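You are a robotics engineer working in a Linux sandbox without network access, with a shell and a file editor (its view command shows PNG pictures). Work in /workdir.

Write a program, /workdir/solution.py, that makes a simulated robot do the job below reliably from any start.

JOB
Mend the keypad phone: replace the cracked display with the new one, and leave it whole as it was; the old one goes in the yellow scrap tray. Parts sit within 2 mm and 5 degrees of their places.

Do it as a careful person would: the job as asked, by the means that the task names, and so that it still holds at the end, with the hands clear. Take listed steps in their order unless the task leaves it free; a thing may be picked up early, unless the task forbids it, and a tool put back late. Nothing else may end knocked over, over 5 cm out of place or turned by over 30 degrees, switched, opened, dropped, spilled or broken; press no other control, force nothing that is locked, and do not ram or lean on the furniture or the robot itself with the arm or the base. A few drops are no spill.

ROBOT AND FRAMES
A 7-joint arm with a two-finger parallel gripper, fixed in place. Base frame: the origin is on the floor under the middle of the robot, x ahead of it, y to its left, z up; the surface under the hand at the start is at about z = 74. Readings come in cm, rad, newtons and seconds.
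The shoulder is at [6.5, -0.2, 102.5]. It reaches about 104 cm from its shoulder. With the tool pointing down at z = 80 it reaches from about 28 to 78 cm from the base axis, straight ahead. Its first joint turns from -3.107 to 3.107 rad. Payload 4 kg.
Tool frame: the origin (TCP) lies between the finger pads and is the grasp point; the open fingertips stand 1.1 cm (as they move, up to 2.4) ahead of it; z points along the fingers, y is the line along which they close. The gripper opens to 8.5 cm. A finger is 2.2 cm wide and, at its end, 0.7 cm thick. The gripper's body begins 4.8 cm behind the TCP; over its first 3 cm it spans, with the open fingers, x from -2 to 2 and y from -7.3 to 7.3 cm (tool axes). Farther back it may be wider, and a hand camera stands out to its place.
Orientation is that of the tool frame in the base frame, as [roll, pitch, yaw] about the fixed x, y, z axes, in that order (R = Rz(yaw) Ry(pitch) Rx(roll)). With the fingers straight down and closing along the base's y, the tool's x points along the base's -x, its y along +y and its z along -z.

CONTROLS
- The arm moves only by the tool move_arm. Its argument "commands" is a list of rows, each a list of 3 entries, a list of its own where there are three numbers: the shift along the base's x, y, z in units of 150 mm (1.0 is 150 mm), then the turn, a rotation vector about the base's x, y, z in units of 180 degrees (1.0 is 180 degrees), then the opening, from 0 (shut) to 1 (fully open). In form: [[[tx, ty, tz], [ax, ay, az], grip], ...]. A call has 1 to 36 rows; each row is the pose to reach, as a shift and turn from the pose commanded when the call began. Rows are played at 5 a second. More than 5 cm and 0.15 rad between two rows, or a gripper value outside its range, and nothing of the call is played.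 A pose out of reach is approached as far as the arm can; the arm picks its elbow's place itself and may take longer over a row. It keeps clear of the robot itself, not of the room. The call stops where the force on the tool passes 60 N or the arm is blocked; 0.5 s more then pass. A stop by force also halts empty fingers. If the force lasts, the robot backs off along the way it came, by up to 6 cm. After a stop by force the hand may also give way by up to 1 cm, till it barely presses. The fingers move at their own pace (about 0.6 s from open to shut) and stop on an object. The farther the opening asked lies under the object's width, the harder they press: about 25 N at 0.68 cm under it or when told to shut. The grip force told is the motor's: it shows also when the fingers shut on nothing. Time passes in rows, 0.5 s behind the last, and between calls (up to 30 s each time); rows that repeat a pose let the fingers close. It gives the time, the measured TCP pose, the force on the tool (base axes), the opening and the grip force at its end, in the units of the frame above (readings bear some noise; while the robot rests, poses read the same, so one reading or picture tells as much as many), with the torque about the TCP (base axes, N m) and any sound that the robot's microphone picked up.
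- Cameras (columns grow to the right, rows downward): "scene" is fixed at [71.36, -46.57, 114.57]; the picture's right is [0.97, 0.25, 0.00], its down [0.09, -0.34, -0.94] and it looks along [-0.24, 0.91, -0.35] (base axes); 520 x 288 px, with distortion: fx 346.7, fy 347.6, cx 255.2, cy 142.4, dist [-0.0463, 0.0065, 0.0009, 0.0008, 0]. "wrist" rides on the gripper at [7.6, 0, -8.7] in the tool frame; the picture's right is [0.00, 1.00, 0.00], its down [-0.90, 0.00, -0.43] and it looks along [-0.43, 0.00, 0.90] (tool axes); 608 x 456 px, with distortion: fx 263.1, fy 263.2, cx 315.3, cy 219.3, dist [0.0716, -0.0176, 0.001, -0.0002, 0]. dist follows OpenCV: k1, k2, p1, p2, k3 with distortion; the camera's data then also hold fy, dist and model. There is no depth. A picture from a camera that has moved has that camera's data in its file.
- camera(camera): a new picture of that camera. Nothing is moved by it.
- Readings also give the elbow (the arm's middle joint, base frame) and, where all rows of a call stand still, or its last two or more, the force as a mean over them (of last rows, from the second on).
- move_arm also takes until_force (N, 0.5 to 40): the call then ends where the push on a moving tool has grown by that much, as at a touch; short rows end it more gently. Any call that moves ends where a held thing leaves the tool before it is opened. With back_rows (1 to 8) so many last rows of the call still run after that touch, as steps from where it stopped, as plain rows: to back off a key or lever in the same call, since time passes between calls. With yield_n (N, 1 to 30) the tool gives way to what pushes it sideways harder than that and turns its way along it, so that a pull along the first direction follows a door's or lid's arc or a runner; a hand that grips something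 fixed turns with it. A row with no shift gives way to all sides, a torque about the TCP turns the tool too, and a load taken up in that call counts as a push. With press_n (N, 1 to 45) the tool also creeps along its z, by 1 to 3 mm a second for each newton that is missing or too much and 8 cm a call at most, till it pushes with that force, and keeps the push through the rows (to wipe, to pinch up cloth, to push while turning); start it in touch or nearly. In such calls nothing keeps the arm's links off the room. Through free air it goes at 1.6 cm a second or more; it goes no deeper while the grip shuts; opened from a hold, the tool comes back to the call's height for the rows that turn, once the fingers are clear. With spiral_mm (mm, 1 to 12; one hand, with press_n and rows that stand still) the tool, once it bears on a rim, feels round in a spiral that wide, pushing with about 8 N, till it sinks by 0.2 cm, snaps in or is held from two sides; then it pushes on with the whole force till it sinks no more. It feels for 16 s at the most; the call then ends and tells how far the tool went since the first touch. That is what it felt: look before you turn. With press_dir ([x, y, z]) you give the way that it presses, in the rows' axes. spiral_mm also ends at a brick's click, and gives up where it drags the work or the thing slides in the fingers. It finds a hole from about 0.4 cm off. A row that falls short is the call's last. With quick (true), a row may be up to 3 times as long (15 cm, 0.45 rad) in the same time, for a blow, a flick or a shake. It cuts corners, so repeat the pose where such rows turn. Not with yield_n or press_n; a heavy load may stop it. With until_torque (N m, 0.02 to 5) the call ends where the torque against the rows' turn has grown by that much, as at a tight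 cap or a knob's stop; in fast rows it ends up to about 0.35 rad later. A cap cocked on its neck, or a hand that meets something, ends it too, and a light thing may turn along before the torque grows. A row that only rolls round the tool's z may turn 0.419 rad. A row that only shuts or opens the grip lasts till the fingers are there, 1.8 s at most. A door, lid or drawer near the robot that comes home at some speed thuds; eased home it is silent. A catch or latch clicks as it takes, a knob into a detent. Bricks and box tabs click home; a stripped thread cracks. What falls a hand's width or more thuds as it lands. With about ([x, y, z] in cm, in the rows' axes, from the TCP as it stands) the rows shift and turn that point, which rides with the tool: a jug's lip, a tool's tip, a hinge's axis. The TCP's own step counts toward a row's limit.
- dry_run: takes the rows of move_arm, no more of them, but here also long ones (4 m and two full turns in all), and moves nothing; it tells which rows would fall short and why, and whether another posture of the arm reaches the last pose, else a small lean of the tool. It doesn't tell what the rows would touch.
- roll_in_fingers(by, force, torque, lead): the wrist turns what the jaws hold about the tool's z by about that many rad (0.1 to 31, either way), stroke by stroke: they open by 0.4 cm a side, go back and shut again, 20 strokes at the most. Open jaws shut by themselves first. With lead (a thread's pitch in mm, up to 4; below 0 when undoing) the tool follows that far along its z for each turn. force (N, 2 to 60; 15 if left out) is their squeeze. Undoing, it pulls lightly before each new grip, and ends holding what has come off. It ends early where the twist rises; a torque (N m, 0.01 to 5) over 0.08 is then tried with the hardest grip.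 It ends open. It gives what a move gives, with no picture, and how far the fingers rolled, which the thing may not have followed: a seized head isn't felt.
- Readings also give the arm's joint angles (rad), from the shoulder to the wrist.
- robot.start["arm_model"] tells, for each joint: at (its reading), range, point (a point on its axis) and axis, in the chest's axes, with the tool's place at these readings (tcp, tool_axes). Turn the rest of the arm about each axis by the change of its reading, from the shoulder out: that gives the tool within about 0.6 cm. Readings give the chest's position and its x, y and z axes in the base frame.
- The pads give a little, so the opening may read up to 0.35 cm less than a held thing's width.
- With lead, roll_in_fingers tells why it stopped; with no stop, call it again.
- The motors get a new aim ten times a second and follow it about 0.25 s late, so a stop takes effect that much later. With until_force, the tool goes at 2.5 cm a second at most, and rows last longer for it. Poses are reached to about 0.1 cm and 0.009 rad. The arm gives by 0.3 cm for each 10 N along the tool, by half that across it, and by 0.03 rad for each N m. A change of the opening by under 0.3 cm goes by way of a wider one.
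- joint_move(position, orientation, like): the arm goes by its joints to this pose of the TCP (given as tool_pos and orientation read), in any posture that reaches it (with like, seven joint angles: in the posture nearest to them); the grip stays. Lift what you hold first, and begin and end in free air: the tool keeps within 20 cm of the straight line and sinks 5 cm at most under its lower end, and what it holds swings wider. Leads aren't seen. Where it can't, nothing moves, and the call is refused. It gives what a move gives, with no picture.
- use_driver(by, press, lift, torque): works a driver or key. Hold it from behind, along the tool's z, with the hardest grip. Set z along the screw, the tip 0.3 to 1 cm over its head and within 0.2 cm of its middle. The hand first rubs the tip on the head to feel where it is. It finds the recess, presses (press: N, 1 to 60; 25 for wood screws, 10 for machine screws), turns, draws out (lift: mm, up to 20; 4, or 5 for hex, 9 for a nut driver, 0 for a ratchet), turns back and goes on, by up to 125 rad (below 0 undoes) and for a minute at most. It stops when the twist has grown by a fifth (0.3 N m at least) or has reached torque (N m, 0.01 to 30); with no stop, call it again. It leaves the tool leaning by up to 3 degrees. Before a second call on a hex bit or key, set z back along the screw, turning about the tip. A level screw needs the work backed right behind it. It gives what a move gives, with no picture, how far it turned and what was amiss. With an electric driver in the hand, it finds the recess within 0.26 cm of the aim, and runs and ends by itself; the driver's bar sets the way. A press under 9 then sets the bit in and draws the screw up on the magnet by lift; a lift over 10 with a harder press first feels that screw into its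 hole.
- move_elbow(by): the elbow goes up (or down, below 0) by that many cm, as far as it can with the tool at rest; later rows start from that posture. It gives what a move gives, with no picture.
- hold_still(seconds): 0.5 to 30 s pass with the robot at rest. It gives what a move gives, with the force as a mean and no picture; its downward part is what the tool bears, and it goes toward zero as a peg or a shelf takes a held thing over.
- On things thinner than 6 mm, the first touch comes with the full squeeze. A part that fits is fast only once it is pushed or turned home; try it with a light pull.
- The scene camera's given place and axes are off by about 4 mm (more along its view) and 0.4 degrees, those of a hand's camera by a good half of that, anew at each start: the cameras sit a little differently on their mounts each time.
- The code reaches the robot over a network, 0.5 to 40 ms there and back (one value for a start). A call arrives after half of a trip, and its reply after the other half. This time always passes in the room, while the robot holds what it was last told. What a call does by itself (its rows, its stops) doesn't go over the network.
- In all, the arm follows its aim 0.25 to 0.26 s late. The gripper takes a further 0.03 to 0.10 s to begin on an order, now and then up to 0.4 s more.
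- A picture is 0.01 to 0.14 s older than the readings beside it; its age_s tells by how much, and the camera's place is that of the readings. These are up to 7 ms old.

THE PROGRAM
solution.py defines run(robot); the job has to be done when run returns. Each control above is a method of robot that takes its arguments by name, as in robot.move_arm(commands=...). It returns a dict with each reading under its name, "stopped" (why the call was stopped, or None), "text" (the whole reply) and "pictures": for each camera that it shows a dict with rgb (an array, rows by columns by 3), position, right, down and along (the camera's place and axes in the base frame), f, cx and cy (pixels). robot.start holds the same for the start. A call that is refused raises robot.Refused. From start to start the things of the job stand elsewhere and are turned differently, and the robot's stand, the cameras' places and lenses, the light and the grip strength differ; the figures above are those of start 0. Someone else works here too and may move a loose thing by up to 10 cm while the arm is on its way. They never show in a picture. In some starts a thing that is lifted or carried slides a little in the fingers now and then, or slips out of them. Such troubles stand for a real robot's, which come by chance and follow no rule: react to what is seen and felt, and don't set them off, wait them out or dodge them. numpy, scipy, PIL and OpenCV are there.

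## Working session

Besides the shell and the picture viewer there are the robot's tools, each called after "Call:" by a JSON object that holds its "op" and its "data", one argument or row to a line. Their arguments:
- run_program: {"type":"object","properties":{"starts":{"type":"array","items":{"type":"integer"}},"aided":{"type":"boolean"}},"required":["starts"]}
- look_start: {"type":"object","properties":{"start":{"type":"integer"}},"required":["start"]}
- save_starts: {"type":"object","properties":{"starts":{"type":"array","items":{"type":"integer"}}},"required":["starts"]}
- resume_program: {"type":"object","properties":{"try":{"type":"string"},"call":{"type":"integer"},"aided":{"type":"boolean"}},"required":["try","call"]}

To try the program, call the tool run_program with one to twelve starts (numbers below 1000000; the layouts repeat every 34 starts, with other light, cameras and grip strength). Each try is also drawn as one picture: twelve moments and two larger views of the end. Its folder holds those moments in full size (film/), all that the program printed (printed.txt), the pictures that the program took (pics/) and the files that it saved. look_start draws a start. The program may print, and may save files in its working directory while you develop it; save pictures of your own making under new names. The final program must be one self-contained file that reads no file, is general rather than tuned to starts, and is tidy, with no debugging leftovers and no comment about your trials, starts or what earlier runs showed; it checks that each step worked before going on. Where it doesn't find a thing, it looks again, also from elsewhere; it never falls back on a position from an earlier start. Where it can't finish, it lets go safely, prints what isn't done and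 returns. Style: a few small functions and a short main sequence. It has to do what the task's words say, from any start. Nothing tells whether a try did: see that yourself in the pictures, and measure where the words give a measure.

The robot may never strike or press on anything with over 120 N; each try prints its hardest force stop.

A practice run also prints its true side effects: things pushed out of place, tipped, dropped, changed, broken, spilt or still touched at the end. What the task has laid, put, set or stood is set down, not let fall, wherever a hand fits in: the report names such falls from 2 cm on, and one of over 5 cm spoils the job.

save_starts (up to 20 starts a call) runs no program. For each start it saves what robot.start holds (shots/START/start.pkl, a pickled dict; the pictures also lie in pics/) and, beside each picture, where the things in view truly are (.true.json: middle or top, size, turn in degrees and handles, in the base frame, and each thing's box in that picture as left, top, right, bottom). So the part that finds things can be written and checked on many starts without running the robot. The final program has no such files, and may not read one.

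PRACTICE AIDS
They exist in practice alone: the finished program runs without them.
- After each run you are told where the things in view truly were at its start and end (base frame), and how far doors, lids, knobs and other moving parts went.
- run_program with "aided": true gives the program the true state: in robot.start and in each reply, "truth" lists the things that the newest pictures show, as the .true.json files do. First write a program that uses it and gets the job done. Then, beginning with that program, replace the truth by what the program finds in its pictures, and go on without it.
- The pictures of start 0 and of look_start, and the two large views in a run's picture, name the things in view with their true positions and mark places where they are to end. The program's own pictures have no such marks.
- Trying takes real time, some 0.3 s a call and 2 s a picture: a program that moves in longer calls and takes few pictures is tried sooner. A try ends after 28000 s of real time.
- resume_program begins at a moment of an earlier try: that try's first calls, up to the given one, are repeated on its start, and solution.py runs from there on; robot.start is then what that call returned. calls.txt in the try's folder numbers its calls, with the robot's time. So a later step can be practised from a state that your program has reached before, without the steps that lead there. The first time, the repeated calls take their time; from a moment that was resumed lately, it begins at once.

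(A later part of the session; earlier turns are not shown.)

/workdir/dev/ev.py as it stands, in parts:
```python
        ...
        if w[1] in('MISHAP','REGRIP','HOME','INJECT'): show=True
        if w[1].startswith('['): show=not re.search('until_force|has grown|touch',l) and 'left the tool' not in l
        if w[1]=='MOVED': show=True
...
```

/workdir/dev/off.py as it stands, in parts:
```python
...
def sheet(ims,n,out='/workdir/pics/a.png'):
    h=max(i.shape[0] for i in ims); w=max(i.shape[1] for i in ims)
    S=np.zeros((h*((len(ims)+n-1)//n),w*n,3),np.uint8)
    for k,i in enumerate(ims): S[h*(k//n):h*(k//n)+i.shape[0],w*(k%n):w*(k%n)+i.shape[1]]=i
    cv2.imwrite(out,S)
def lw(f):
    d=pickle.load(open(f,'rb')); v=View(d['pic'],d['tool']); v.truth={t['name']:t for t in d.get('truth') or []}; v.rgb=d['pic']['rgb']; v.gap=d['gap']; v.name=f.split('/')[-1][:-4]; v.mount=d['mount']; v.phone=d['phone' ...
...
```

```bash
cd /workdir; awk '$1>=159 && $1<=170' runs/014_start8/moves.txt | cut -c1-150; awk '$1>=59 && $1<=65' runs/014_start8/moves.txt | cut -c1-130;  awk '$1>=59 && $1<=65' runs/014_start31/moves.txt | cut -c1-130; awk '$1>=214 && $1<=224' runs/014_start31/moves.txt | cut -c1-130; grep -A12 "#220" runs/014_start31/log.txt | cut -c1-150;  grep "touched\|lowered" runs/014*/log.txt | cut -c1-180
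cd dev; python - <<'E'
from off import *
ims=[cv2.resize(np.ascontiguousarray(lw('../runs/014_start8/v%03d.pkl'%k).rgb[100:400,150:480,::-1]),None,fx=1.5,fy=1.5) for k in (157,160,165,179,182,187)]
sheet(ims,3)
E
```

```text
159 204.7 [-13.58  -8.63   7.16] [ 0.1 -0.1 -1. ] F [-0.2  0.1  0.6] gap 8.47 [24.6  63.59 82.24] 
161 205.7 [-16.38  -8.23   5.74] [  2.3  -0.  -10.8] F [-0.6 -0.5 -0.1] gap 4.6 [22.84 65.8  81.88] 
162 207.4 [-16.42  -8.22   2.95] [  2.2  -0.3 -11.1] F [-0.6  0.5  0. ] gap 4.6 [22.81 65.85 79.09] 
163 209.2 [-16.47  -8.27   2.16] [  2.3  -0.3 -10.6] F [-0.2  0.   0.3] gap 4.6 [22.74 65.85 78.3 ] 
164 210.1 [-16.47  -8.27   2.15] [  2.3  -0.3 -10.6] F [-0.  -0.1  0.2] gap 4.6 [22.74 65.85 78.29] 
166 212.2 [-16.4   -8.23   1.53] [  2.3  -0.3 -11.1] F [ 0.1  0.1 -0. ] gap 4.6 [22.82 65.82 77.67] 
167 214.6 [-16.4   -8.15   1.66] [  2.4  -0.1 -11.1] F [ 0.1 -0.1  2.7] gap 0.01 [22.87 65.87 78.01] 
168 216.5 [-16.39  -8.09   1.66] [  2.6   0.1 -11.1] F [0.1 0.4 4.5] gap 1.02 [22.91 65.89 78.04] 
169 217.6 [-16.42  -8.24   3.27] [  2.4  -0.1 -11.1] F [ 0.6 -0.2 -0. ] gap 1.02 [22.79 65.82 79.65] 
170 218.6 [-16.48  -8.14   5.61] [  2.5  -0.2 -11.1] F [0.1 0.8 1.3] gap 1.02 [22.81 65.93 81.99] 
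59 71.8 [11.03 -0.09  4.96] [-0.1 -0.1  0. ] F [ 0.4  0.7 -0.5] gap 5.03 [48.04 52.22 81.03] 
60 73.2 [10.86  0.09  3.07] [-0.2 -0.   0. ] F [0.1 0.3 0.2] gap 5.03 [48.05 52.47 79.14] 
61 79.7 [10.85  0.05  0.23] [-0.1 -0.   0. ] F [-0.6  0.7  0.4] gap 5.03 [48.02 52.45 76.3 ] 
62 81.0 [10.74  0.09  0.16] [-0.2 -0.   0. ] F [-0.9 -0.3  0.6] gap 5.03 [47.97 52.56 76.23] ["stopped in row 4: the force on the 
63 82.5 [10.87  0.07  0.34] [-0.2 -0.   0. ] F [-0.3  0.2 -0.2] gap 6.03 [48.05 52.45 76.21] 
64 83.6 [10.79  0.03  2.35] [-0.1 -0.   0. ] F [ 0.4  0.7 -0.5] gap 6.03 [47.96 52.48 78.22] 
65 84.8 [10.82  0.07  5.93] [-0.2 -0.   0. ] F [ 0.5  0.2 -0.1] gap 6.03 [48.01 52.49 81.8 ] 
59 72.9 [10.98  0.31  5.19] [ 0.2 -0.1 -0.2] F [ 0.6 -0.2 -0.1] gap 5.03 [51.79 49.02 81.28] 
60 74.4 [10.84  0.11  2.88] [ 0.2  0.  -0.2] F [ 0.4  0.2 -0.3] gap 5.03 [51.55 48.98 78.97] 
61 81.4 [10.89  0.17  0.08] [ 0.2  0.  -0.2] F [-0.4  0.3  0.3] gap 5.03 [51.63 48.98 76.17] ["stopped in row 30: the force on the
62 82.9 [10.9   0.18  0.28] [ 0.2  0.  -0.2] F [ 0.3  0.3 -0.1] gap 6.04 [51.64 48.98 76.17] 
63 84.2 [10.81  0.03  2.35] [ 0.2  0.  -0.2] F [ 0.2 -0.2 -0.2] gap 6.04 [51.47 48.94 78.24] 
64 85.3 [10.68  0.1   5.99] [ 0.3  0.  -0.2] F [0.5 0.3 0. ] gap 6.04 [51.42 49.08 81.88] 
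65 86.7 [ 8.22 -2.03  7.03] [22.9  0.2  0.1] F [-0.4  0.1  0.1] gap 8.52 [47.89 49.02 82.03] 
214 276.2 [18.36  0.43  1.24] [0.1 0.2 0.4] F [ 0.1  0.2 -0.1] gap 5.2 [57.09 43.88 77.3 ] 
215 277.1 [18.36  0.43  1.26] [0.1 0.2 0.4] F [ 0.2 -0.3  0.5] gap 5.2 [57.09 43.88 77.32] 
217 279.7 [18.5   0.3   0.32] [-0.2 -0.1  0.4] F [ 0.3 -0.7  0.2] gap 5.2 [57.1  43.7  76.38] 
218 281.1 [18.43  0.41  0.38] [-0.2  0.   0.4] F [ 0.3 -0.5  0. ] gap 5.2 [57.13 43.83 76.44] 
219 283.0 [18.43  0.41  0.2 ] [-0.2 -0.1  0.4] F [-0.2  0.3  0. ] gap 4.12 [57.13 43.83 76.44] 
220 285.1 [18.26  0.38  1.13] [-0.2  0.   0.4] F [-0.1  0.7  0.7] gap 0.0 [56.99 43.93 77.51] ['stopped in row 6: the held thing l
221 286.6 [18.26  0.39  1.12] [-0.2  0.   0.4] F [-0.2  0.5  0.1] gap 0.99 [57.   43.93 77.52] 
222 287.9 [18.13  0.5   3.09] [-0.2  0.   0.4] F [ 0.1 -0.1  0.3] gap 0.99 [56.98 44.1  79.49] 
223 288.8 [18.36  0.32  5.66] [-0.2  0.   0.4] F [-0.1  0.4 -1. ] gap 0.99 [57.02 43.81 82.06] 
224 291.7 [-2.99 -2.37  8.91] [22.6  0.1 -0. ] F [-0.5  0.6 -0.6] gap 8.54 [39.73 56.72 83.91] 
   #220 ['stopped in row 6: the held thing left the tool; the commanded pose is now the measured one']
#220 MISHAP the hand was stopped in row 6: the held thing left the tool; the commanded pose is now the measured one
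#229 sight phone 17 1 0.75 rel [0.01 0.01 0.  ] [ 0.  0. -0.] ERR [-0.03  0.07 -0.  ] yaw -0.1 tilt 0
#229 sight phone 17 1 0.75 rel [0.01 0.01 0.  ] [ 0.  0. -0.] ERR [-0.03  0.07 -0.  ] yaw -0.1 tilt 0
#235 sight retainer 17 17 1.00 rel [18.23  0.32  0.03] [0.  0.  1.1] ERR [0.02 0.   0.02] yaw 0.0 tilt 0
#235 sight retainer 17 5 1.00 rel [18.23  0.32  0.03] [0.  0.  1.1] ERR [0.02 0.   0.02] yaw 0.0 tilt 0
#235 OFF retainer [18.23 -2.08 -3.56] [0.   0.   1.11]
#235 OFF retainer [18.23 -2.08 -3.56] [0.   0.   1.11]
#235 pick retainer lean 0.00
#242 stays retainer 0.92 rel [18.21  0.31  0.03] [0.  0.  0.9] ERR [0.01 0.   0.02] yaw -0.2 tilt 0
#246 gripped 4.14 [ 0.28  0.01 -0.26] [0.04 0.01 0.  ]
#251 stays phone 0.63 rel [ 0.01 -0.04  0.  ] [0.  0.  0.1] ERR [-0.02  0.03 -0.  ] yaw 0.0 tilt 0
#251 held retainer 0.80 [ 0.03 -0.06 -0.01] [-0.5  0.  -0. ] rel [-0.21  1.86  5.04] [-0.2 -0.2  0.1] ERR [ 0.05 -0.05 -0.06] yaw 0.0 tilt 0
   #261 ['heard: snap']
runs/014_start31/log.txt:#61 touched [-0.1   0.46  0.3 ] rel [10.89  0.14  0.01] [ 0. -0.  0.] ERR [ 0.03 -0.02  0.01] yaw -0.1 tilt 0
runs/014_start31/log.txt:#89 touched [-0.23  0.86 -0.2 ] rel [18.34  0.41  0.24] [ 0.  -0.   0.3] ERR [-0.01 -0.06  0.24] yaw 0.2 tilt 0
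runs/014_start31/log.txt:#125 touched [ 0.76 -0.28  0.38] rel [39.1   0.13  0.51] [0. 0. 0.] ERR [ 0.03 -0.01  0.01] yaw -0.1 tilt 0
runs/014_start31/log.txt:#191 lowered 0.11 [0.37 0.44 3.12] None [ 0.04 -0.04 -0.1 ]
runs/014_start31/log.txt:#269 lowered -0.03 [-1.12 -1.29  9.41] snap [ 0.05 -0.01  0.03]
runs/014_start31/log.txt:#348 lowered 0.03 [-0.68  0.64  7.28] snap [ 0.02 -0.03 -0.03]
runs/014_start8/log.txt:#62 touched [-0.83  0.47  0.63] rel [10.76  0.12  0.03] [-0.  0.  0.] ERR [-0.05  0.04  0.01] yaw -0.0 tilt 0
runs/014_start8/log.txt:#93 touched [-0.54  0.05  1.01] rel [18.79 -0.04 -0.05] [-0.   0.1  0. ] ERR [-0.01 -0.02 -0.07] yaw 0.0 tilt 0
runs/014_start8/log.txt:#133 touched [-0.92  0.68  0.82] rel [39.27  0.25  0.46] [-0.1 -0.2 -0. ] ERR [-0.03 -0.   -0.06] yaw 0.0 tilt 0
runs/014_start8/log.txt:#205 lowered 0.03 [-0.53 -0.75  3.51] None [ 0.05 -0.03 -0.01]
runs/014_start8/log.txt:#249 lowered 0.00 [-0.8  -1.95  7.42] snap [-0.01 -0.02 -0.  ]
runs/014_start8/log.txt:#339 lowered -0.02 [-1.12 -2.18  7.68] snap [0.02 0.01 0.02]
```

View /workdir/pics/a.png

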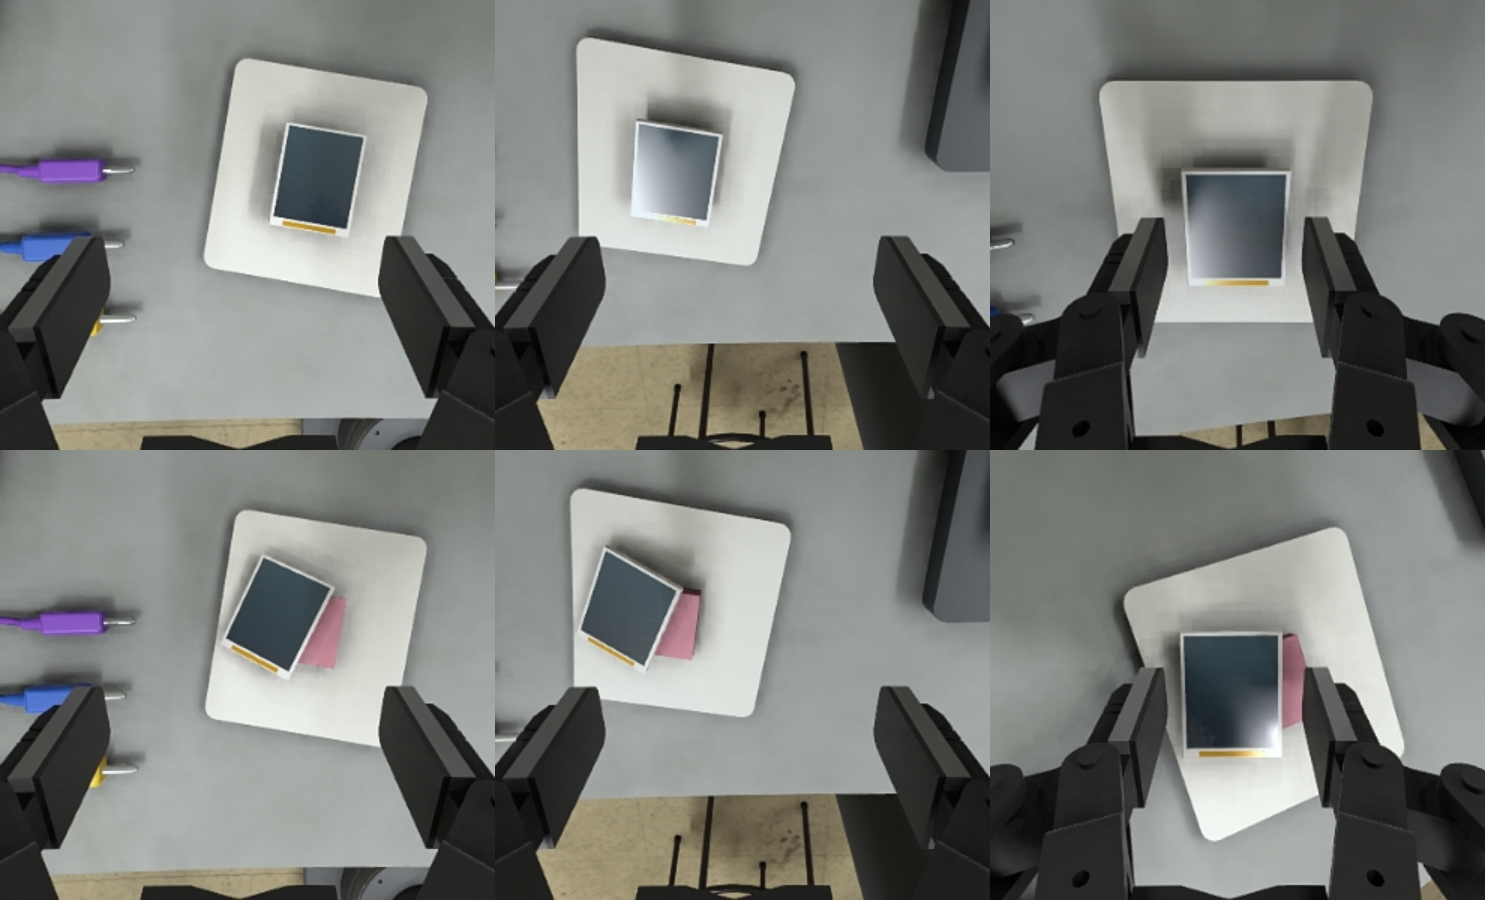

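```bash
cd /workdir/dev; sed -i "s/until_force|has grown|touch/force on the tool changed/" ev.py; echo ok
```

```text
ok
```

Call:
{"op": "run_program", "data": {
  "starts": [9,10,11,12,13,15,16,17,19,21,22,28],
  "aided": true
}}

```text
start 9: the program ran to its end; ended at 463 s after 383 calls; force stops 0; side effects: none; picture: runs/015_start9/film.png
truly, at the start (base frame, cm): new display middle [34.7, 66.1, 75.5], turned -54.0 degrees; phone keypad middle [41.9, 47.5, 78.1], turned -45.0 degrees; red front shell middle [43.8, 49.5, 77.9], turned -45.0 degrees; cracked display middle [45.5, 51.2, 78.0], turned -45.0 degrees; scrap top [71.4, 21.9, 74.4], turned -45.0 degrees; yellow scrap tray middle [71.4, 21.9, 75.2], turned -45.0 degrees
truly, at the end (base frame, cm): new display middle [45.6, 51.2, 78.0], turned -45.0 degrees; phone keypad middle [41.9, 47.5, 78.1], turned -45.0 degrees; red front shell middle [43.8, 49.5, 77.9], turned -45.0 degrees; cracked display middle [71.7, 22.1, 74.6], turned -45.0 degrees; scrap top [71.4, 21.9, 74.4], turned -45.0 degrees; clamped keypad phone middle [43.8, 49.4, 76.0], turned -45.0 degrees; display rest middle [34.7, 66.1, 74.6], turned -54.0 degrees; repair leaflet middle [70.2, 57.4, 87.3], turned -37.0 degrees; purple test plug middle [19.0, 63.4, 74.5], turned 45.0 degrees; blue test plug middle [16.0, 61.5, 74.6], turned 45.0 degrees; yellow test plug middle [13.9, 58.6, 74.6], turned 45.0 degrees; test speaker middle [20.5, 76.4, 78.5], turned -45.0 degrees; yellow scrap tray middle [71.4, 21.9, 75.2], turned -45.0 degrees
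The phone is mended.

start 10: the program ran to its end; ended at 416 s after 355 calls; force stops 0; side effects: none; picture: runs/015_start10/film.png
truly, at the start (base frame, cm): new display middle [20.8, 51.6, 75.5], turned -42.0 degrees; phone keypad middle [38.3, 44.0, 78.1], turned -45.0 degrees; red front shell middle [40.3, 46.0, 77.9], turned -45.0 degrees; cracked display middle [42.0, 47.7, 78.0], turned -45.0 degrees; scrap top [67.9, 18.4, 74.4], turned -45.0 degrees; clamped keypad phone middle [40.2, 45.9, 76.0], turned -45.0 degrees; display rest middle [20.8, 51.6, 74.6], turned -42.0 degrees
truly, at the end (base frame, cm): new display middle [42.0, 47.7, 78.0], turned -45.0 degrees; phone keypad middle [38.3, 44.0, 78.1], turned -45.0 degrees; red front shell middle [40.3, 46.0, 77.9], turned -45.0 degrees; cracked display middle [68.0, 18.3, 74.6], turned -45.0 degrees; scrap top [67.9, 18.4, 74.4], turned -45.0 degrees; clamped keypad phone middle [40.2, 45.9, 76.0], turned -45.0 degrees; display rest middle [20.8, 51.6, 74.6], turned -42.0 degrees; repair leaflet middle [64.3, 56.2, 87.3], turned -41.0 degrees; purple test plug middle [15.5, 59.9, 74.5], turned 45.0 degrees; blue test plug middle [12.5, 57.9, 74.6], turned 45.0 degrees; yellow test plug middle [10.4, 55.1, 74.6], turned 45.0 degrees; test speaker middle [17.0, 72.8, 78.5], turned -45.0 degrees; stock carton of wick middle [52.3, 82.8, 78.2], turned -47.0 degrees; yellow scrap tray middle [67.9, 18.4, 75.2], turned -45.0 degrees; stock carton of fuses middle [47.6, 87.5, 77.3], turned -41.0 degrees
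The phone is mended.

start 11: the program ran to its end; ended at 513 s after 423 calls; force stops 0; side effects: none; picture: runs/015_start11/film.png
truly, at the start (base frame, cm): new display middle [37.2, 60.6, 75.5], turned -37.0 degrees; phone keypad middle [41.9, 47.5, 78.1], turned -45.0 degrees; red front shell middle [43.8, 49.5, 77.9], turned -45.0 degrees; cracked display middle [45.5, 51.2, 78.0], turned -45.0 degrees; scrap top [71.4, 21.9, 74.4], turned -45.0 degrees; yellow scrap tray middle [71.4, 21.9, 75.2], turned -45.0 degrees
truly, at the end (base frame, cm): new display middle [45.5, 51.2, 78.0], turned -45.0 degrees; phone keypad middle [41.8, 47.5, 78.1], turned -45.0 degrees; red front shell middle [43.8, 49.5, 77.9], turned -45.0 degrees; cracked display middle [71.6, 21.9, 74.6], turned -45.0 degrees; scrap top [71.4, 21.9, 74.4], turned -45.0 degrees; clamped keypad phone middle [43.8, 49.4, 76.0], turned -45.0 degrees; display rest middle [37.2, 60.6, 74.6], turned -37.0 degrees; repair leaflet middle [67.8, 60.0, 87.3], turned -49.0 degrees; purple test plug middle [19.0, 63.4, 74.5], turned 45.0 degrees; blue test plug middle [16.0, 61.5, 74.6], turned 45.0 degrees; yellow test plug middle [13.9, 58.6, 74.6], turned 45.0 degrees; test speaker middle [20.5, 76.4, 78.5], turned -45.0 degrees; stock carton of wick middle [55.8, 86.3, 78.2], turned -47.0 degrees; yellow scrap tray middle [71.4, 21.9, 75.2], turned -45.0 degrees; stock carton of fuses middle [51.1, 91.0, 77.3], turned -41.0 degrees
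The phone is mended.

start 12: the program ran to its end; ended at 429 s after 353 calls; force stops 0; side effects: none; picture: runs/015_start12/film.png
truly, at the start (base frame, cm): new display middle [36.0, 70.3, 75.5], turned -26.0 degrees; phone keypad middle [41.9, 54.6, 78.1], turned -45.0 degrees; red front shell middle [43.8, 56.6, 77.9], turned -45.0 degrees; cracked display middle [45.5, 58.3, 78.0], turned -45.0 degrees; scrap top [71.4, 29.0, 74.4], turned -45.0 degrees
truly, at the end (base frame, cm): new display middle [45.5, 58.3, 78.0], turned -45.0 degrees; phone keypad middle [41.8, 54.6, 78.1], turned -45.0 degrees; display retainer middle [45.5, 58.3, 77.9], turned -45.0 degrees; red front shell middle [43.8, 56.6, 77.9], turned -45.0 degrees; cracked display middle [71.4, 29.0, 74.6], turned -45.0 degrees; scrap top [71.4, 29.0, 74.4], turned -45.0 degrees; clamped keypad phone middle [43.8, 56.5, 76.0], turned -45.0 degrees; display rest middle [36.0, 70.3, 74.6], turned -26.0 degrees; repair leaflet middle [71.0, 63.8, 87.3], turned -47.0 degrees; purple test plug middle [19.0, 70.5, 74.5], turned 45.0 degrees; blue test plug middle [16.0, 68.5, 74.6], turned 45.0 degrees; yellow test plug middle [13.9, 65.7, 74.6], turned 45.0 degrees; test speaker middle [20.5, 83.4, 78.5], turned -45.0 degrees; stock carton of wick middle [55.8, 93.4, 78.2], turned -47.0 degrees; yellow scrap tray middle [71.4, 29.0, 75.2], turned -45.0 degrees; stock carton of fuses middle [51.1, 98.1, 77.3], turned -41.0 degrees
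The phone is mended.

start 13: the program ran to its end; ended at 457 s after 384 calls; force stops 0; side effects: none; picture: runs/015_start13/film.png
truly, at the start (base frame, cm): new display middle [21.0, 54.6, 75.5], turned -10.0 degrees; phone keypad middle [31.3, 44.0, 78.1], turned -45.0 degrees; red front shell middle [33.2, 46.0, 77.9], turned -45.0 degrees; cracked display middle [34.9, 47.7, 78.0], turned -45.0 degrees; scrap top [60.8, 18.4, 74.4], turned -45.0 degrees; yellow test plug middle [3.3, 55.1, 74.6], turned 45.0 degrees; blue test plug middle [5.4, 57.9, 74.6], turned 45.0 degrees; purple test plug middle [8.4, 59.9, 74.5], turned 45.0 degrees; display rest middle [21.0, 54.6, 74.6], turned -10.0 degrees; test speaker middle [9.9, 72.8, 78.5], turned -45.0 degrees; clamped keypad phone middle [33.2, 45.9, 76.0], turned -45.0 degrees
truly, at the end (base frame, cm): new display middle [34.9, 47.7, 78.0], turned -45.0 degrees; phone keypad middle [31.3, 44.0, 78.1], turned -45.0 degrees; display retainer middle [34.9, 47.7, 77.9], turned -44.0 degrees; red front shell middle [33.2, 46.0, 77.9], turned -45.0 degrees; cracked display middle [60.9, 18.4, 74.6], turned -45.0 degrees; scrap top [60.8, 18.4, 74.4], turned -45.0 degrees; clamped keypad phone middle [33.2, 45.9, 76.0], turned -45.0 degrees; display rest middle [21.0, 54.6, 74.6], turned -10.0 degrees; repair leaflet middle [60.1, 50.4, 87.3], turned -48.0 degrees; purple test plug middle [8.4, 59.9, 74.5], turned 45.0 degrees; blue test plug middle [5.4, 57.9, 74.6], turned 45.0 degrees; yellow test plug middle [3.3, 55.1, 74.6], turned 45.0 degrees; test speaker middle [9.9, 72.8, 78.5], turned -45.0 degrees; stock carton of wick middle [45.2, 82.8, 78.2], turned -47.0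 degrees; yellow scrap tray middle [60.8, 18.4, 75.2], turned -45.0 degrees; stock carton of fuses middle [40.5, 87.5, 77.3], turned -41.0 degrees
Mishap: the hand was stopped in row 11: the held thing left the tool; the commanded pose is now the measured one
The phone is mended.

start 15: the program ran to its end; ended at 340 s after 299 calls; force stops 0; side effects: none; picture: runs/015_start15/film.png
truly, at the start (base frame, cm): new display middle [20.6, 63.9, 75.5], turned -68.0 degrees; phone keypad middle [27.7, 47.5, 78.1], turned -45.0 degrees; display retainer middle [31.4, 51.2, 77.9], turned -45.0 degrees; red front shell middle [29.7, 49.5, 77.9], turned -45.0 degrees; cracked display middle [31.4, 51.2, 78.0], turned -45.0 degrees; scrap top [57.3, 21.9, 74.4], turned -45.0 degrees; clamped keypad phone middle [29.6, 49.4, 76.0], turned -45.0 degrees; repair leaflet middle [62.9, 50.5, 87.3], turned -42.0 degrees; yellow scrap tray middle [57.3, 21.9, 75.2], turned -45.0 degrees; display rest middle [20.6, 63.9, 74.6], turned -68.0 degrees
truly, at the end (base frame, cm): new display middle [26.3, 57.3, 74.2], turned -56.0 degrees; phone keypad middle [27.7, 47.5, 78.1], turned -45.0 degrees; display retainer middle [43.6, 36.4, 74.3], turned -45.0 degrees; red front shell middle [37.8, 41.7, 74.6], turned -45.0 degrees; cracked display middle [57.1, 21.6, 74.6], turned -45.0 degrees; scrap top [57.3, 21.9, 74.4], turned -45.0 degrees; clamped keypad phone middle [29.6, 49.4, 76.0], turned -45.0 degrees; display rest middle [20.6, 63.9, 74.6], turned -68.0 degrees; purple test plug middle [4.9, 63.4, 74.5], turned 45.0 degrees; blue test plug middle [1.9, 61.4, 74.6], turned 45.0 degrees; test speaker middle [6.4, 76.4, 78.5], turned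 -45.0 degrees; yellow test plug middle [-0.2, 58.6, 74.6], turned 45.0 degrees; stock carton of wick middle [41.6, 86.3, 78.2], turned -47.0 degrees; stock carton of fuses middle [37.0, 91.0, 77.3], turned -41.0 degrees; repair leaflet middle [62.9, 50.5, 87.3], turned -42.0 degrees; stock carton of swabs middle [32.3, 95.7, 79.2], turned -44.0 degrees
Mishap: the hand was stopped in row 5: the held thing left the tool; the commanded pose is now the measured one
Mishap: the hand was stopped in row 3: the force on the tool changed by as much as was asked; the commanded pose now lies on the row's line, as far along as the tool got
Mishap: the hand was stopped in row 3: the force on the tool changed by as much as was asked; the commanded pose now lies on the row's line, as far along as the tool got
Mishap: the hand was stopped in row 3: the force on the tool changed by as much as was asked; the commanded pose now lies on the row's line, as far along as the tool got
Mishap: the hand was stopped in row 3: the force on the tool changed by as much as was asked; the commanded pose now lies on the row's line, as far along as the tool got
Mishap: the hand was stopped in row 3: the force on the tool changed by as much as was asked; the commanded pose now lies on the row's line, as far along as the tool got
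Mishap: the hand was stopped in row 3: the force on the tool changed by as much as was asked; the commanded pose now lies on the row's line, as far along as the tool got
Mishap: the hand was stopped in row 3: the force on the tool changed by as much as was asked; the commanded pose now lies on the row's line, as far along as the tool got
Not done: put in the new display; clip on the retainer; clip on the front shell

start 16: the program ran to its end; ended at 490 s after 404 calls; force stops 0; side effects: none; picture: runs/015_start16/film.png
truly, at the start (base frame, cm): new display middle [21.7, 69.5, 75.5], turned -18.0 degrees; phone keypad middle [31.2, 58.1, 78.1], turned -45.0 degrees; red front shell middle [33.2, 60.1, 77.9], turned -45.0 degrees; cracked display middle [34.9, 61.8, 78.0], turned -45.0 degrees; scrap top [60.8, 32.5, 74.4], turned -45.0 degrees; yellow test plug middle [3.3, 69.2, 74.6], turned 45.0 degrees; blue test plug middle [5.4, 72.1, 74.6], turned 45.0 degrees; purple test plug middle [8.4, 74.0, 74.5], turned 45.0 degrees; display rest middle [21.7, 69.5, 74.6], turned -18.0 degrees; clamped keypad phone middle [33.2, 60.0, 76.0], turned -45.0 degrees
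truly, at the end (base frame, cm): new display middle [34.9, 61.8, 78.0], turned -45.0 degrees; phone keypad middle [31.2, 58.1, 78.1], turned -45.0 degrees; red front shell middle [33.2, 60.1, 77.9], turned -45.0 degrees; cracked display middle [60.9, 32.4, 74.6], turned -45.0 degrees; scrap top [60.8, 32.5, 74.4], turned -45.0 degrees; clamped keypad phone middle [33.1, 60.0, 76.0], turned -45.0 degrees; display rest middle [21.7, 69.5, 74.6], turned -18.0 degrees; repair leaflet middle [60.3, 65.7, 87.3], turned -36.0 degrees; purple test plug middle [8.4, 74.0, 74.5], turned 45.0 degrees; blue test plug middle [5.4, 72.1, 74.6], turned 45.0 degrees; yellow test plug middle [3.3, 69.2, 74.6], turned 45.0 degrees; test speaker middle [9.9, 87.0, 78.5], turned -45.0 degrees; yellow scrap tray middle [60.8, 32.5, 75.2], turned -45.0 degrees
Mishap: the retainer has moved
The phone is mended.

start 17: the program ran to its end; ended at 516 s after 422 calls; force stops 0; side effects: none; picture: runs/015_start17/film.png
truly, at the start (base frame, cm): new display middle [31.4, 64.2, 75.5], turned -9.0 degrees; phone keypad middle [38.3, 51.1, 78.1], turned -45.0 degrees; red front shell middle [40.3, 53.0, 77.9], turned -45.0 degrees; cracked display middle [42.0, 54.7, 78.0], turned -45.0 degrees; scrap top [67.9, 25.5, 74.4], turned -45.0 degrees; yellow test plug middle [10.4, 62.2, 74.6], turned 45.0 degrees; blue test plug middle [12.5, 65.0, 74.6], turned 45.0 degrees; clamped keypad phone middle [40.2, 53.0, 76.0], turned -45.0 degrees; purple test plug middle [15.5, 67.0, 74.5], turned 45.0 degrees; display rest middle [31.4, 64.2, 74.6], turned -9.0 degrees
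truly, at the end (base frame, cm): new display middle [42.0, 54.8, 78.0], turned -44.0 degrees; phone keypad middle [38.3, 51.1, 78.1], turned -45.0 degrees; red front shell middle [40.3, 53.0, 77.9], turned -45.0 degrees; cracked display middle [68.0, 25.5, 74.6], turned -45.0 degrees; scrap top [68.0, 25.5, 74.4], turned -45.0 degrees; clamped keypad phone middle [40.2, 53.0, 76.0], turned -45.0 degrees; display rest middle [31.4, 64.2, 74.6], turned -9.0 degrees; repair leaflet middle [63.2, 63.6, 87.3], turned -48.0 degrees; purple test plug middle [15.5, 67.0, 74.5], turned 45.0 degrees; blue test plug middle [12.5, 65.0, 74.6], turned 45.0 degrees; yellow test plug middle [10.4, 62.2, 74.6], turned 45.0 degrees; test speaker middle [17.0, 79.9, 78.5], turned -45.0 degrees; stock carton of wick middle [52.2, 89.9, 78.2], turned -47.0 degrees; yellow scrap tray middle [68.0, 25.5, 75.2], turned -45.0 degrees; stock carton of fuses middle [47.6, 94.5, 77.3], turned -41.0 degrees
Mishap: the hand was stopped in row 3: the held thing left the tool; the commanded pose is now the measured one
Mishap: the hand was stopped in row 1: the held thing left the tool; the commanded pose is now the measured one
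The phone is mended.

start 19: the program ran to its end; ended at 434 s after 358 calls; force stops 0; side effects: none; picture: runs/015_start19/film.png
truly, at the start (base frame, cm): new display middle [17.6, 61.5, 75.5], turned -22.0 degrees; phone keypad middle [31.2, 51.1, 78.1], turned -45.0 degrees; red front shell middle [33.2, 53.0, 77.9], turned -45.0 degrees; cracked display middle [34.9, 54.7, 78.0], turned -45.0 degrees; scrap top [60.8, 25.5, 74.4], turned -45.0 degrees; yellow scrap tray middle [60.8, 25.5, 75.2], turned -45.0 degrees
truly, at the end (base frame, cm): new display middle [34.9, 54.7, 78.0], turned -45.0 degrees; phone keypad middle [31.2, 51.1, 78.1], turned -45.0 degrees; red front shell middle [33.2, 53.0, 77.9], turned -45.0 degrees; cracked display middle [60.8, 25.5, 74.6], turned -45.0 degrees; scrap top [60.8, 25.4, 74.4], turned -45.0 degrees; clamped keypad phone middle [33.2, 53.0, 76.0], turned -45.0 degrees; display rest middle [17.6, 61.5, 74.6], turned -22.0 degrees; repair leaflet middle [60.0, 61.2, 87.3], turned -44.0 degrees; purple test plug middle [8.4, 67.0, 74.5], turned 45.0 degrees; blue test plug middle [5.4, 65.0, 74.6], turned 45.0 degrees; yellow test plug middle [3.3, 62.2, 74.6], turned 45.0 degrees; test speaker middle [9.9, 79.9, 78.5], turned -45.0 degrees; stock carton of wick middle [45.2, 89.9, 78.2], turned -47.0 degrees; yellow scrap tray middle [60.8, 25.4, 75.2], turned -45.0 degrees; stock carton of fuses middle [40.5, 94.5, 77.3], turned -41.0 degrees
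The phone is mended.

start 21: the program ran to its end; ended at 441 s after 369 calls; force stops 0; side effects: none; picture: runs/015_start21/film.png
truly, at the start (base frame, cm): new display middle [19.8, 65.2, 75.5], turned -34.0 degrees; phone keypad middle [34.8, 61.7, 78.1], turned -45.0 degrees; red front shell middle [36.8, 63.6, 77.9], turned -45.0 degrees; cracked display middle [38.5, 65.3, 78.0], turned -45.0 degrees; scrap top [64.3, 36.1, 74.4], turned -45.0 degrees; yellow scrap tray middle [64.3, 36.1, 75.2], turned -45.0 degrees; clamped keypad phone middle [36.7, 63.6, 76.0], turned -45.0 degrees
truly, at the end (base frame, cm): new display middle [38.4, 65.4, 78.0], turned -45.0 degrees; phone keypad middle [34.8, 61.7, 78.1], turned -45.0 degrees; red front shell middle [36.7, 63.7, 77.9], turned -45.0 degrees; cracked display middle [64.3, 36.1, 74.6], turned -45.0 degrees; scrap top [64.3, 36.1, 74.4], turned -45.0 degrees; clamped keypad phone middle [36.7, 63.6, 76.0], turned -45.0 degrees; display rest middle [19.8, 65.2, 74.6], turned -34.0 degrees; repair leaflet middle [63.0, 67.4, 87.3], turned -49.0 degrees; purple test plug middle [11.9, 77.6, 74.5], turned 45.0 degrees; blue test plug middle [9.0, 75.6, 74.6], turned 45.0 degrees; yellow test plug middle [6.8, 72.8, 74.6], turned 45.0 degrees; test speaker middle [13.4, 90.5, 78.5], turned -45.0 degrees; stock carton of wick middle [48.7, 100.5, 78.2], turned -47.0 degrees; yellow scrap tray middle [64.3, 36.1, 75.2], turned -45.0 degrees; stock carton of fuses middle [44.0, 105.2, 77.3], turned -41.0 degrees
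The phone is mended.

start 22: the program ran to its end; ended at 501 s after 411 calls; force stops 0; side effects: none; picture: runs/015_start22/film.png
truly, at the start (base frame, cm): new display middle [28.9, 74.9, 75.5], turned -10.0 degrees; phone keypad middle [34.8, 54.6, 78.1], turned -45.0 degrees; red front shell middle [36.8, 56.6, 77.9], turned -45.0 degrees; cracked display middle [38.5, 58.3, 78.0], turned -45.0 degrees; scrap top [64.3, 29.0, 74.4], turned -45.0 degrees; clamped keypad phone middle [36.7, 56.5, 76.0], turned -45.0 degrees
truly, at the end (base frame, cm): new display middle [38.5, 58.3, 78.0], turned -45.0 degrees; phone keypad middle [34.8, 54.6, 78.1], turned -45.0 degrees; display retainer middle [38.5, 58.3, 77.9], turned -45.0 degrees; red front shell middle [36.8, 56.6, 77.9], turned -45.0 degrees; cracked display middle [64.4, 29.0, 74.6], turned -45.0 degrees; scrap top [64.3, 29.0, 74.4], turned -45.0 degrees; clamped keypad phone middle [36.7, 56.5, 76.0], turned -45.0 degrees; display rest middle [28.9, 74.9, 74.6], turned -10.0 degrees; repair leaflet middle [67.8, 60.5, 87.3], turned -48.0 degrees; purple test plug middle [11.9, 70.5, 74.5], turned 45.0 degrees; blue test plug middle [9.0, 68.5, 74.6], turned 45.0 degrees; yellow test plug middle [6.8, 65.7, 74.6], turned 45.0 degrees; test speaker middle [13.4, 83.4, 78.5], turned -45.0 degrees; stock carton of wick middle [48.7, 93.4, 78.2], turned -47.0 degrees; yellow scrap tray middle [64.3, 29.0, 75.2], turned -45.0 degrees; stock carton of fuses middle [44.0, 98.1, 77.3], turned -41.0 degrees
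The phone is mended.

start 28: the program ran to its end; ended at 429 s after 343 calls; force stops 0; side effects: none; picture: runs/015_start28/film.png
truly, at the start (base frame, cm): new display middle [34.9, 54.8, 75.5], turned -41.0 degrees; phone keypad middle [45.4, 44.0, 78.1], turned -45.0 degrees; red front shell middle [47.4, 46.0, 77.9], turned -45.0 degrees; cracked display middle [49.1, 47.7, 78.0], turned -45.0 degrees; scrap top [74.9, 18.4, 74.4], turned -45.0 degrees; yellow scrap tray middle [74.9, 18.4, 75.2], turned -45.0 degrees
truly, at the end (base frame, cm): new display middle [49.1, 47.6, 78.0], turned -45.0 degrees; phone keypad middle [45.4, 44.0, 78.1], turned -45.0 degrees; red front shell middle [47.4, 46.0, 77.9], turned -45.0 degrees; cracked display middle [75.1, 18.3, 74.6], turned -45.0 degrees; scrap top [74.9, 18.4, 74.4], turned -45.0 degrees; clamped keypad phone middle [47.3, 45.9, 76.0], turned -45.0 degrees; display rest middle [34.9, 54.8, 74.6], turned -41.0 degrees; repair leaflet middle [74.4, 51.7, 87.3], turned -39.0 degrees; purple test plug middle [22.5, 59.9, 74.5], turned 45.0 degrees; blue test plug middle [19.6, 57.9, 74.6], turned 45.0 degrees; yellow test plug middle [17.5, 55.1, 74.6], turned 45.0 degrees; test speaker middle [24.0, 72.8, 78.5], turned -45.0 degrees; stock carton of wick middle [59.3, 82.8, 78.2], turned -47.0 degrees; yellow scrap tray middle [74.9, 18.4, 75.2], turned -45.0 degrees; stock carton of fuses middle [54.6, 87.5, 77.3], turned -41.0 degrees
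The phone is mended.
```

```bash
cd /workdir; python dev/ev.py 015 | grep -v "sight new display 17 13 0.[0-4]" | sed 's/; the commanded.*//' | awk '!s[$0]++' | cut -c1-150
```

```text
== 015_start10 The phone is mended. 356
  #160 sight new display 17 13 0.73 rel [-17.72 -9.77 1.29] [0. 0. 3.5] ERR [ 0.04 0.03 -0.02] yaw 0.5 tilt 0
   ppss {'score': '0.49', 'calibration': 0.82, 'stays': 0.54, 'top': '74.00', 'held': 0.83}
== 015_start11 The phone is mended. 424
  #164 sight new display 17 13 0.69 rel [-12.56 3.16 1.32] [0. 0. 8.2] ERR [-0.02 0.05 0. ] yaw 0.0 tilt 0
  #176 sight new display 17 13 0.71 rel [-12.56 3.17 1.28] [0. 0. 8.4] ERR [-0.01 0.06 -0.03] yaw 0.2 tilt 0
  #231 sight new display 17 13 0.71 rel [-0. 2.39 3.84] [ 0. 0. -0.2] ERR [0. 0.03 0.02] yaw -0.2 tilt 0
  #237 sight new display 27 13 0.73 rel [0.04 2.37 3.67] [-1.8 -6.3 -0.6] ERR [ 0.04 0.01 -0.14] yaw -0.5 tilt 0
  #294 sight retainer 17 17 0.72 rel [-0. 2.4 3.63] [0. 0. 0.6] ERR [0.04 0.02 0.02] yaw -0.5 tilt 0
  #294 sight retainer 17 17 0.70 rel [-0. 2.4 3.63] [0. 0. 0.6] ERR [0.04 0.02 0.02] yaw -0.5 tilt 0
  #306 sight retainer 17 17 0.66 rel [-0.03 2.39 3.61] [0. 0. 0.4] ERR [ 0.01 0.02 -0. ] yaw -0.6 tilt 0
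  #318 sight retainer 17 17 0.71 rel [-0.01 2.41 3.64] [0. 0. 0.6] ERR [0.03 0.03 0.03] yaw -0.5 tilt 0
   ppss {'score': '0.54', 'calibration': 0.87, 'stays': 0.5, 'top': '73.99', 'held': 0.76}
== 015_start12 The phone is mended. 354
   ppss {'score': '0.53', 'calibration': 0.83, 'stays': 0.42, 'top': '73.97', 'held': 0.82}
== 015_start13 The phone is mended. 385
  #127 MISHAP the hand was stopped in row 11: the held thing left the tool
  #141 sight cracked display 17 13 0.98 rel [21.72 0.61 0.39] [ 1. 14.4 -2.8] ERR [-0.01 -0.01 0.35] yaw 0.4 tilt 13
  #147 sight cracked display 17 13 0.74 rel [21.69 0.62 0.41] [-0.3 13.2 -2.6] ERR [-0.03 -0. 0.38] yaw 0.5 tilt 13
  #154 sight cracked display 27 13 0.71 rel [21.68 0.64 0.36] [-2.9 17.3 -2.7] ERR [-0.04 0.02 0.32] yaw -0.1 tilt 13
  #160 sight cracked display 17 1 0.80 rel [21.71 0.61 0.45] [ 0.1 13.3 -2.7] ERR [-0.02 -0.01 0.42] yaw 0.4 tilt 13
   ppss {'score': '0.54', 'calibration': 0.85, 'stays': 0.35, 'top': '73.97', 'held': 0.77}
== 015_start15 Not done: put in the new display; clip on the retainer; clip on the front shell 300
  #162 MISHAP the hand was stopped in row 5: the held thing left the tool
  #185 MISHAP the hand was stopped in row 3: the force on the tool changed by as much as was asked
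  #203 MISHAP the hand was stopped in row 3: the force on the tool changed by as much as was asked
  #222 MISHAP the hand was stopped in row 3: the force on the tool changed by as much as was asked
  #241 MISHAP the hand was stopped in row 3: the force on the tool changed by as much as was asked
  #259 MISHAP the hand was stopped in row 3: the force on the tool changed by as much as was asked
  #277 MISHAP the hand was stopped in row 3: the force on the tool changed by as much as was asked
  #296 MISHAP the hand was stopped in row 3: the force on the tool changed by as much as was asked
   pp {'score': '0.53', 'calibration': 0.82, 'stays': 0.4, 'top': '73.98'}
== 015_start16 The phone is mended. 405
  #187 sight new display 17 13 0.73 rel [0.04 2.4 3.82] [0. 0. 0.3] ERR [ 0.06 0.03 -0.02] yaw 0.3 tilt 0
  #187 sight new display 17 13 0.73 rel [0.04 2.4 3.82] [0. 0. 0.3] ERR [ 0.06 0.03 -0.01] yaw 0.3 tilt 0
  #193 sight new display 27 13 0.66 rel [-0.01 2.42 3.65] [-4.9 6.9 -0.3] ERR [ 0.01 0.06 -0.18] yaw -0.6 tilt 0
   #207 MOVED display retainer [46.8, 46.9, 74.3] [40.6, 43.6, 74.3] -45.0 -45.0 0
  #213 MISHAP the retainer has moved
  #274 sight retainer 17 17 0.68 rel [0.01 2.41 3.67] [0. 0. 0.2] ERR [0.01 0.04 0.04] yaw 0.2 tilt 0
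  #280 sight retainer 27 17 0.78 rel [ 0.05 -3.05 1.74] [ 8.3 1.5 -0.2] ERR [ 0.13 -5.41 -1.89] yaw -0.1 tilt 0
  #286 sight retainer 17 17 0.64 rel [0. 2.37 3.58] [0. 0. 0.] ERR [ 0.01 -0. -0.05] yaw 0.0 tilt 0
   ppss {'score': '0.53', 'calibration': 0.85, 'stays': 0.04, 'top': '73.97', 'held': 0.7}
== 015_start17 The phone is mended. 423
  #203 sight new display 17 13 0.71 rel [0.04 2.39 3.82] [ 0. 0. -0.] ERR [ 0.01 0.03 -0.01] yaw -0.0 tilt 0
  #209 sight new display 27 13 0.64 rel [0.03 2.4 3.66] [-4.9 -7.3 0.5] ERR [-0. 0.05 -0.18] yaw 0.8 tilt 0
  #236 MISHAP the hand was stopped in row 3: the held thing left the tool
  #270 MISHAP the hand was stopped in row 1: the held thing left the tool
  #278 sight retainer 17 17 0.77 rel [-0.64 2.4 3.8 ] [-0.7 -8.5 1.8] ERR [0.01 0.02 0.27] yaw -0.1 tilt 9
  #278 OFF retainer [-0.64 -0. 0.21] [-0.7 -8.54 1.76]
   ppspss {'score': '0.50', 'calibration': 0.83, 'stays': 0.51, 'top': '73.97', 'held': 0.71}
== 015_start19 The phone is mended. 359
  #242 sight retainer 17 17 0.74 rel [0.04 2.37 3.62] [0. 0. 0.3] ERR [ 0.04 0.02 -0. ] yaw 0.2 tilt 0
   ppspss {'score': '0.52', 'calibration': 0.85, 'stays': 0.59, 'top': '73.98', 'held': 0.89}
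== 015_start21 The phone is mended. 370
  #185 OFF new display [-0.02 0.2 0.12] [ 0. 0. -0.07]
   ppss {'score': '0.56', 'calibration': 0.83, 'stays': 0.41, 'top': '73.98', 'held': 0.81}
== 015_start22 The phone is mended. 412
  #231 held retainer 0.73 [-0.03 -0.12 -0.25] [-8. 0.9 -1.3] rel [0.02 2.24 4.75] [-8. 0.8 -1.2] ERR [ 0. -0.06 -0.27] yaw -1.2 tilt 0
  #231 REGRIP
   #234 MOVED display retainer [50.3, 43.0, 74.7] [50.4, 43.0, 74.3] -44.0 -44.0 0
   ppss {'score': '0.53', 'calibration': 0.85, 'stays': 0.56, 'top': '73.98', 'held': 0.73}
== 015_start28 The phone is mended. 344
  #134 sight cracked display 17 13 0.70 rel [39.16 0.15 0.42] [0. 0. 0.5] ERR [-0.02 0.03 -0.01] yaw 0.4 tilt 0
  #140 sight cracked display 27 13 0.71 rel [39.18 0.17 0.35] [0. 0. 0.5] ERR [-0.01 0.05 -0.07] yaw 0.3 tilt 0
  #305 lowered 0.54 [-1.15 -1.27 7.24] snap [ 0.04 -0.01 -0.54]
   ppss {'score': '0.53', 'calibration': 0.81, 'stays': 0.4, 'top': '73.98', 'held': 0.77}
== 015_start9 The phone is mended. 384
  #141 sight cracked display 17 13 0.68 rel [39.14 0.37 0.32] [ 0. 0. -0.1] ERR [ 0.02 -0.04 -0.11] yaw -0.2 tilt 0
   ppss {'score': '0.52', 'calibration': 0.82, 'stays': 0.49, 'top': '73.98', 'held': 0.79}
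```

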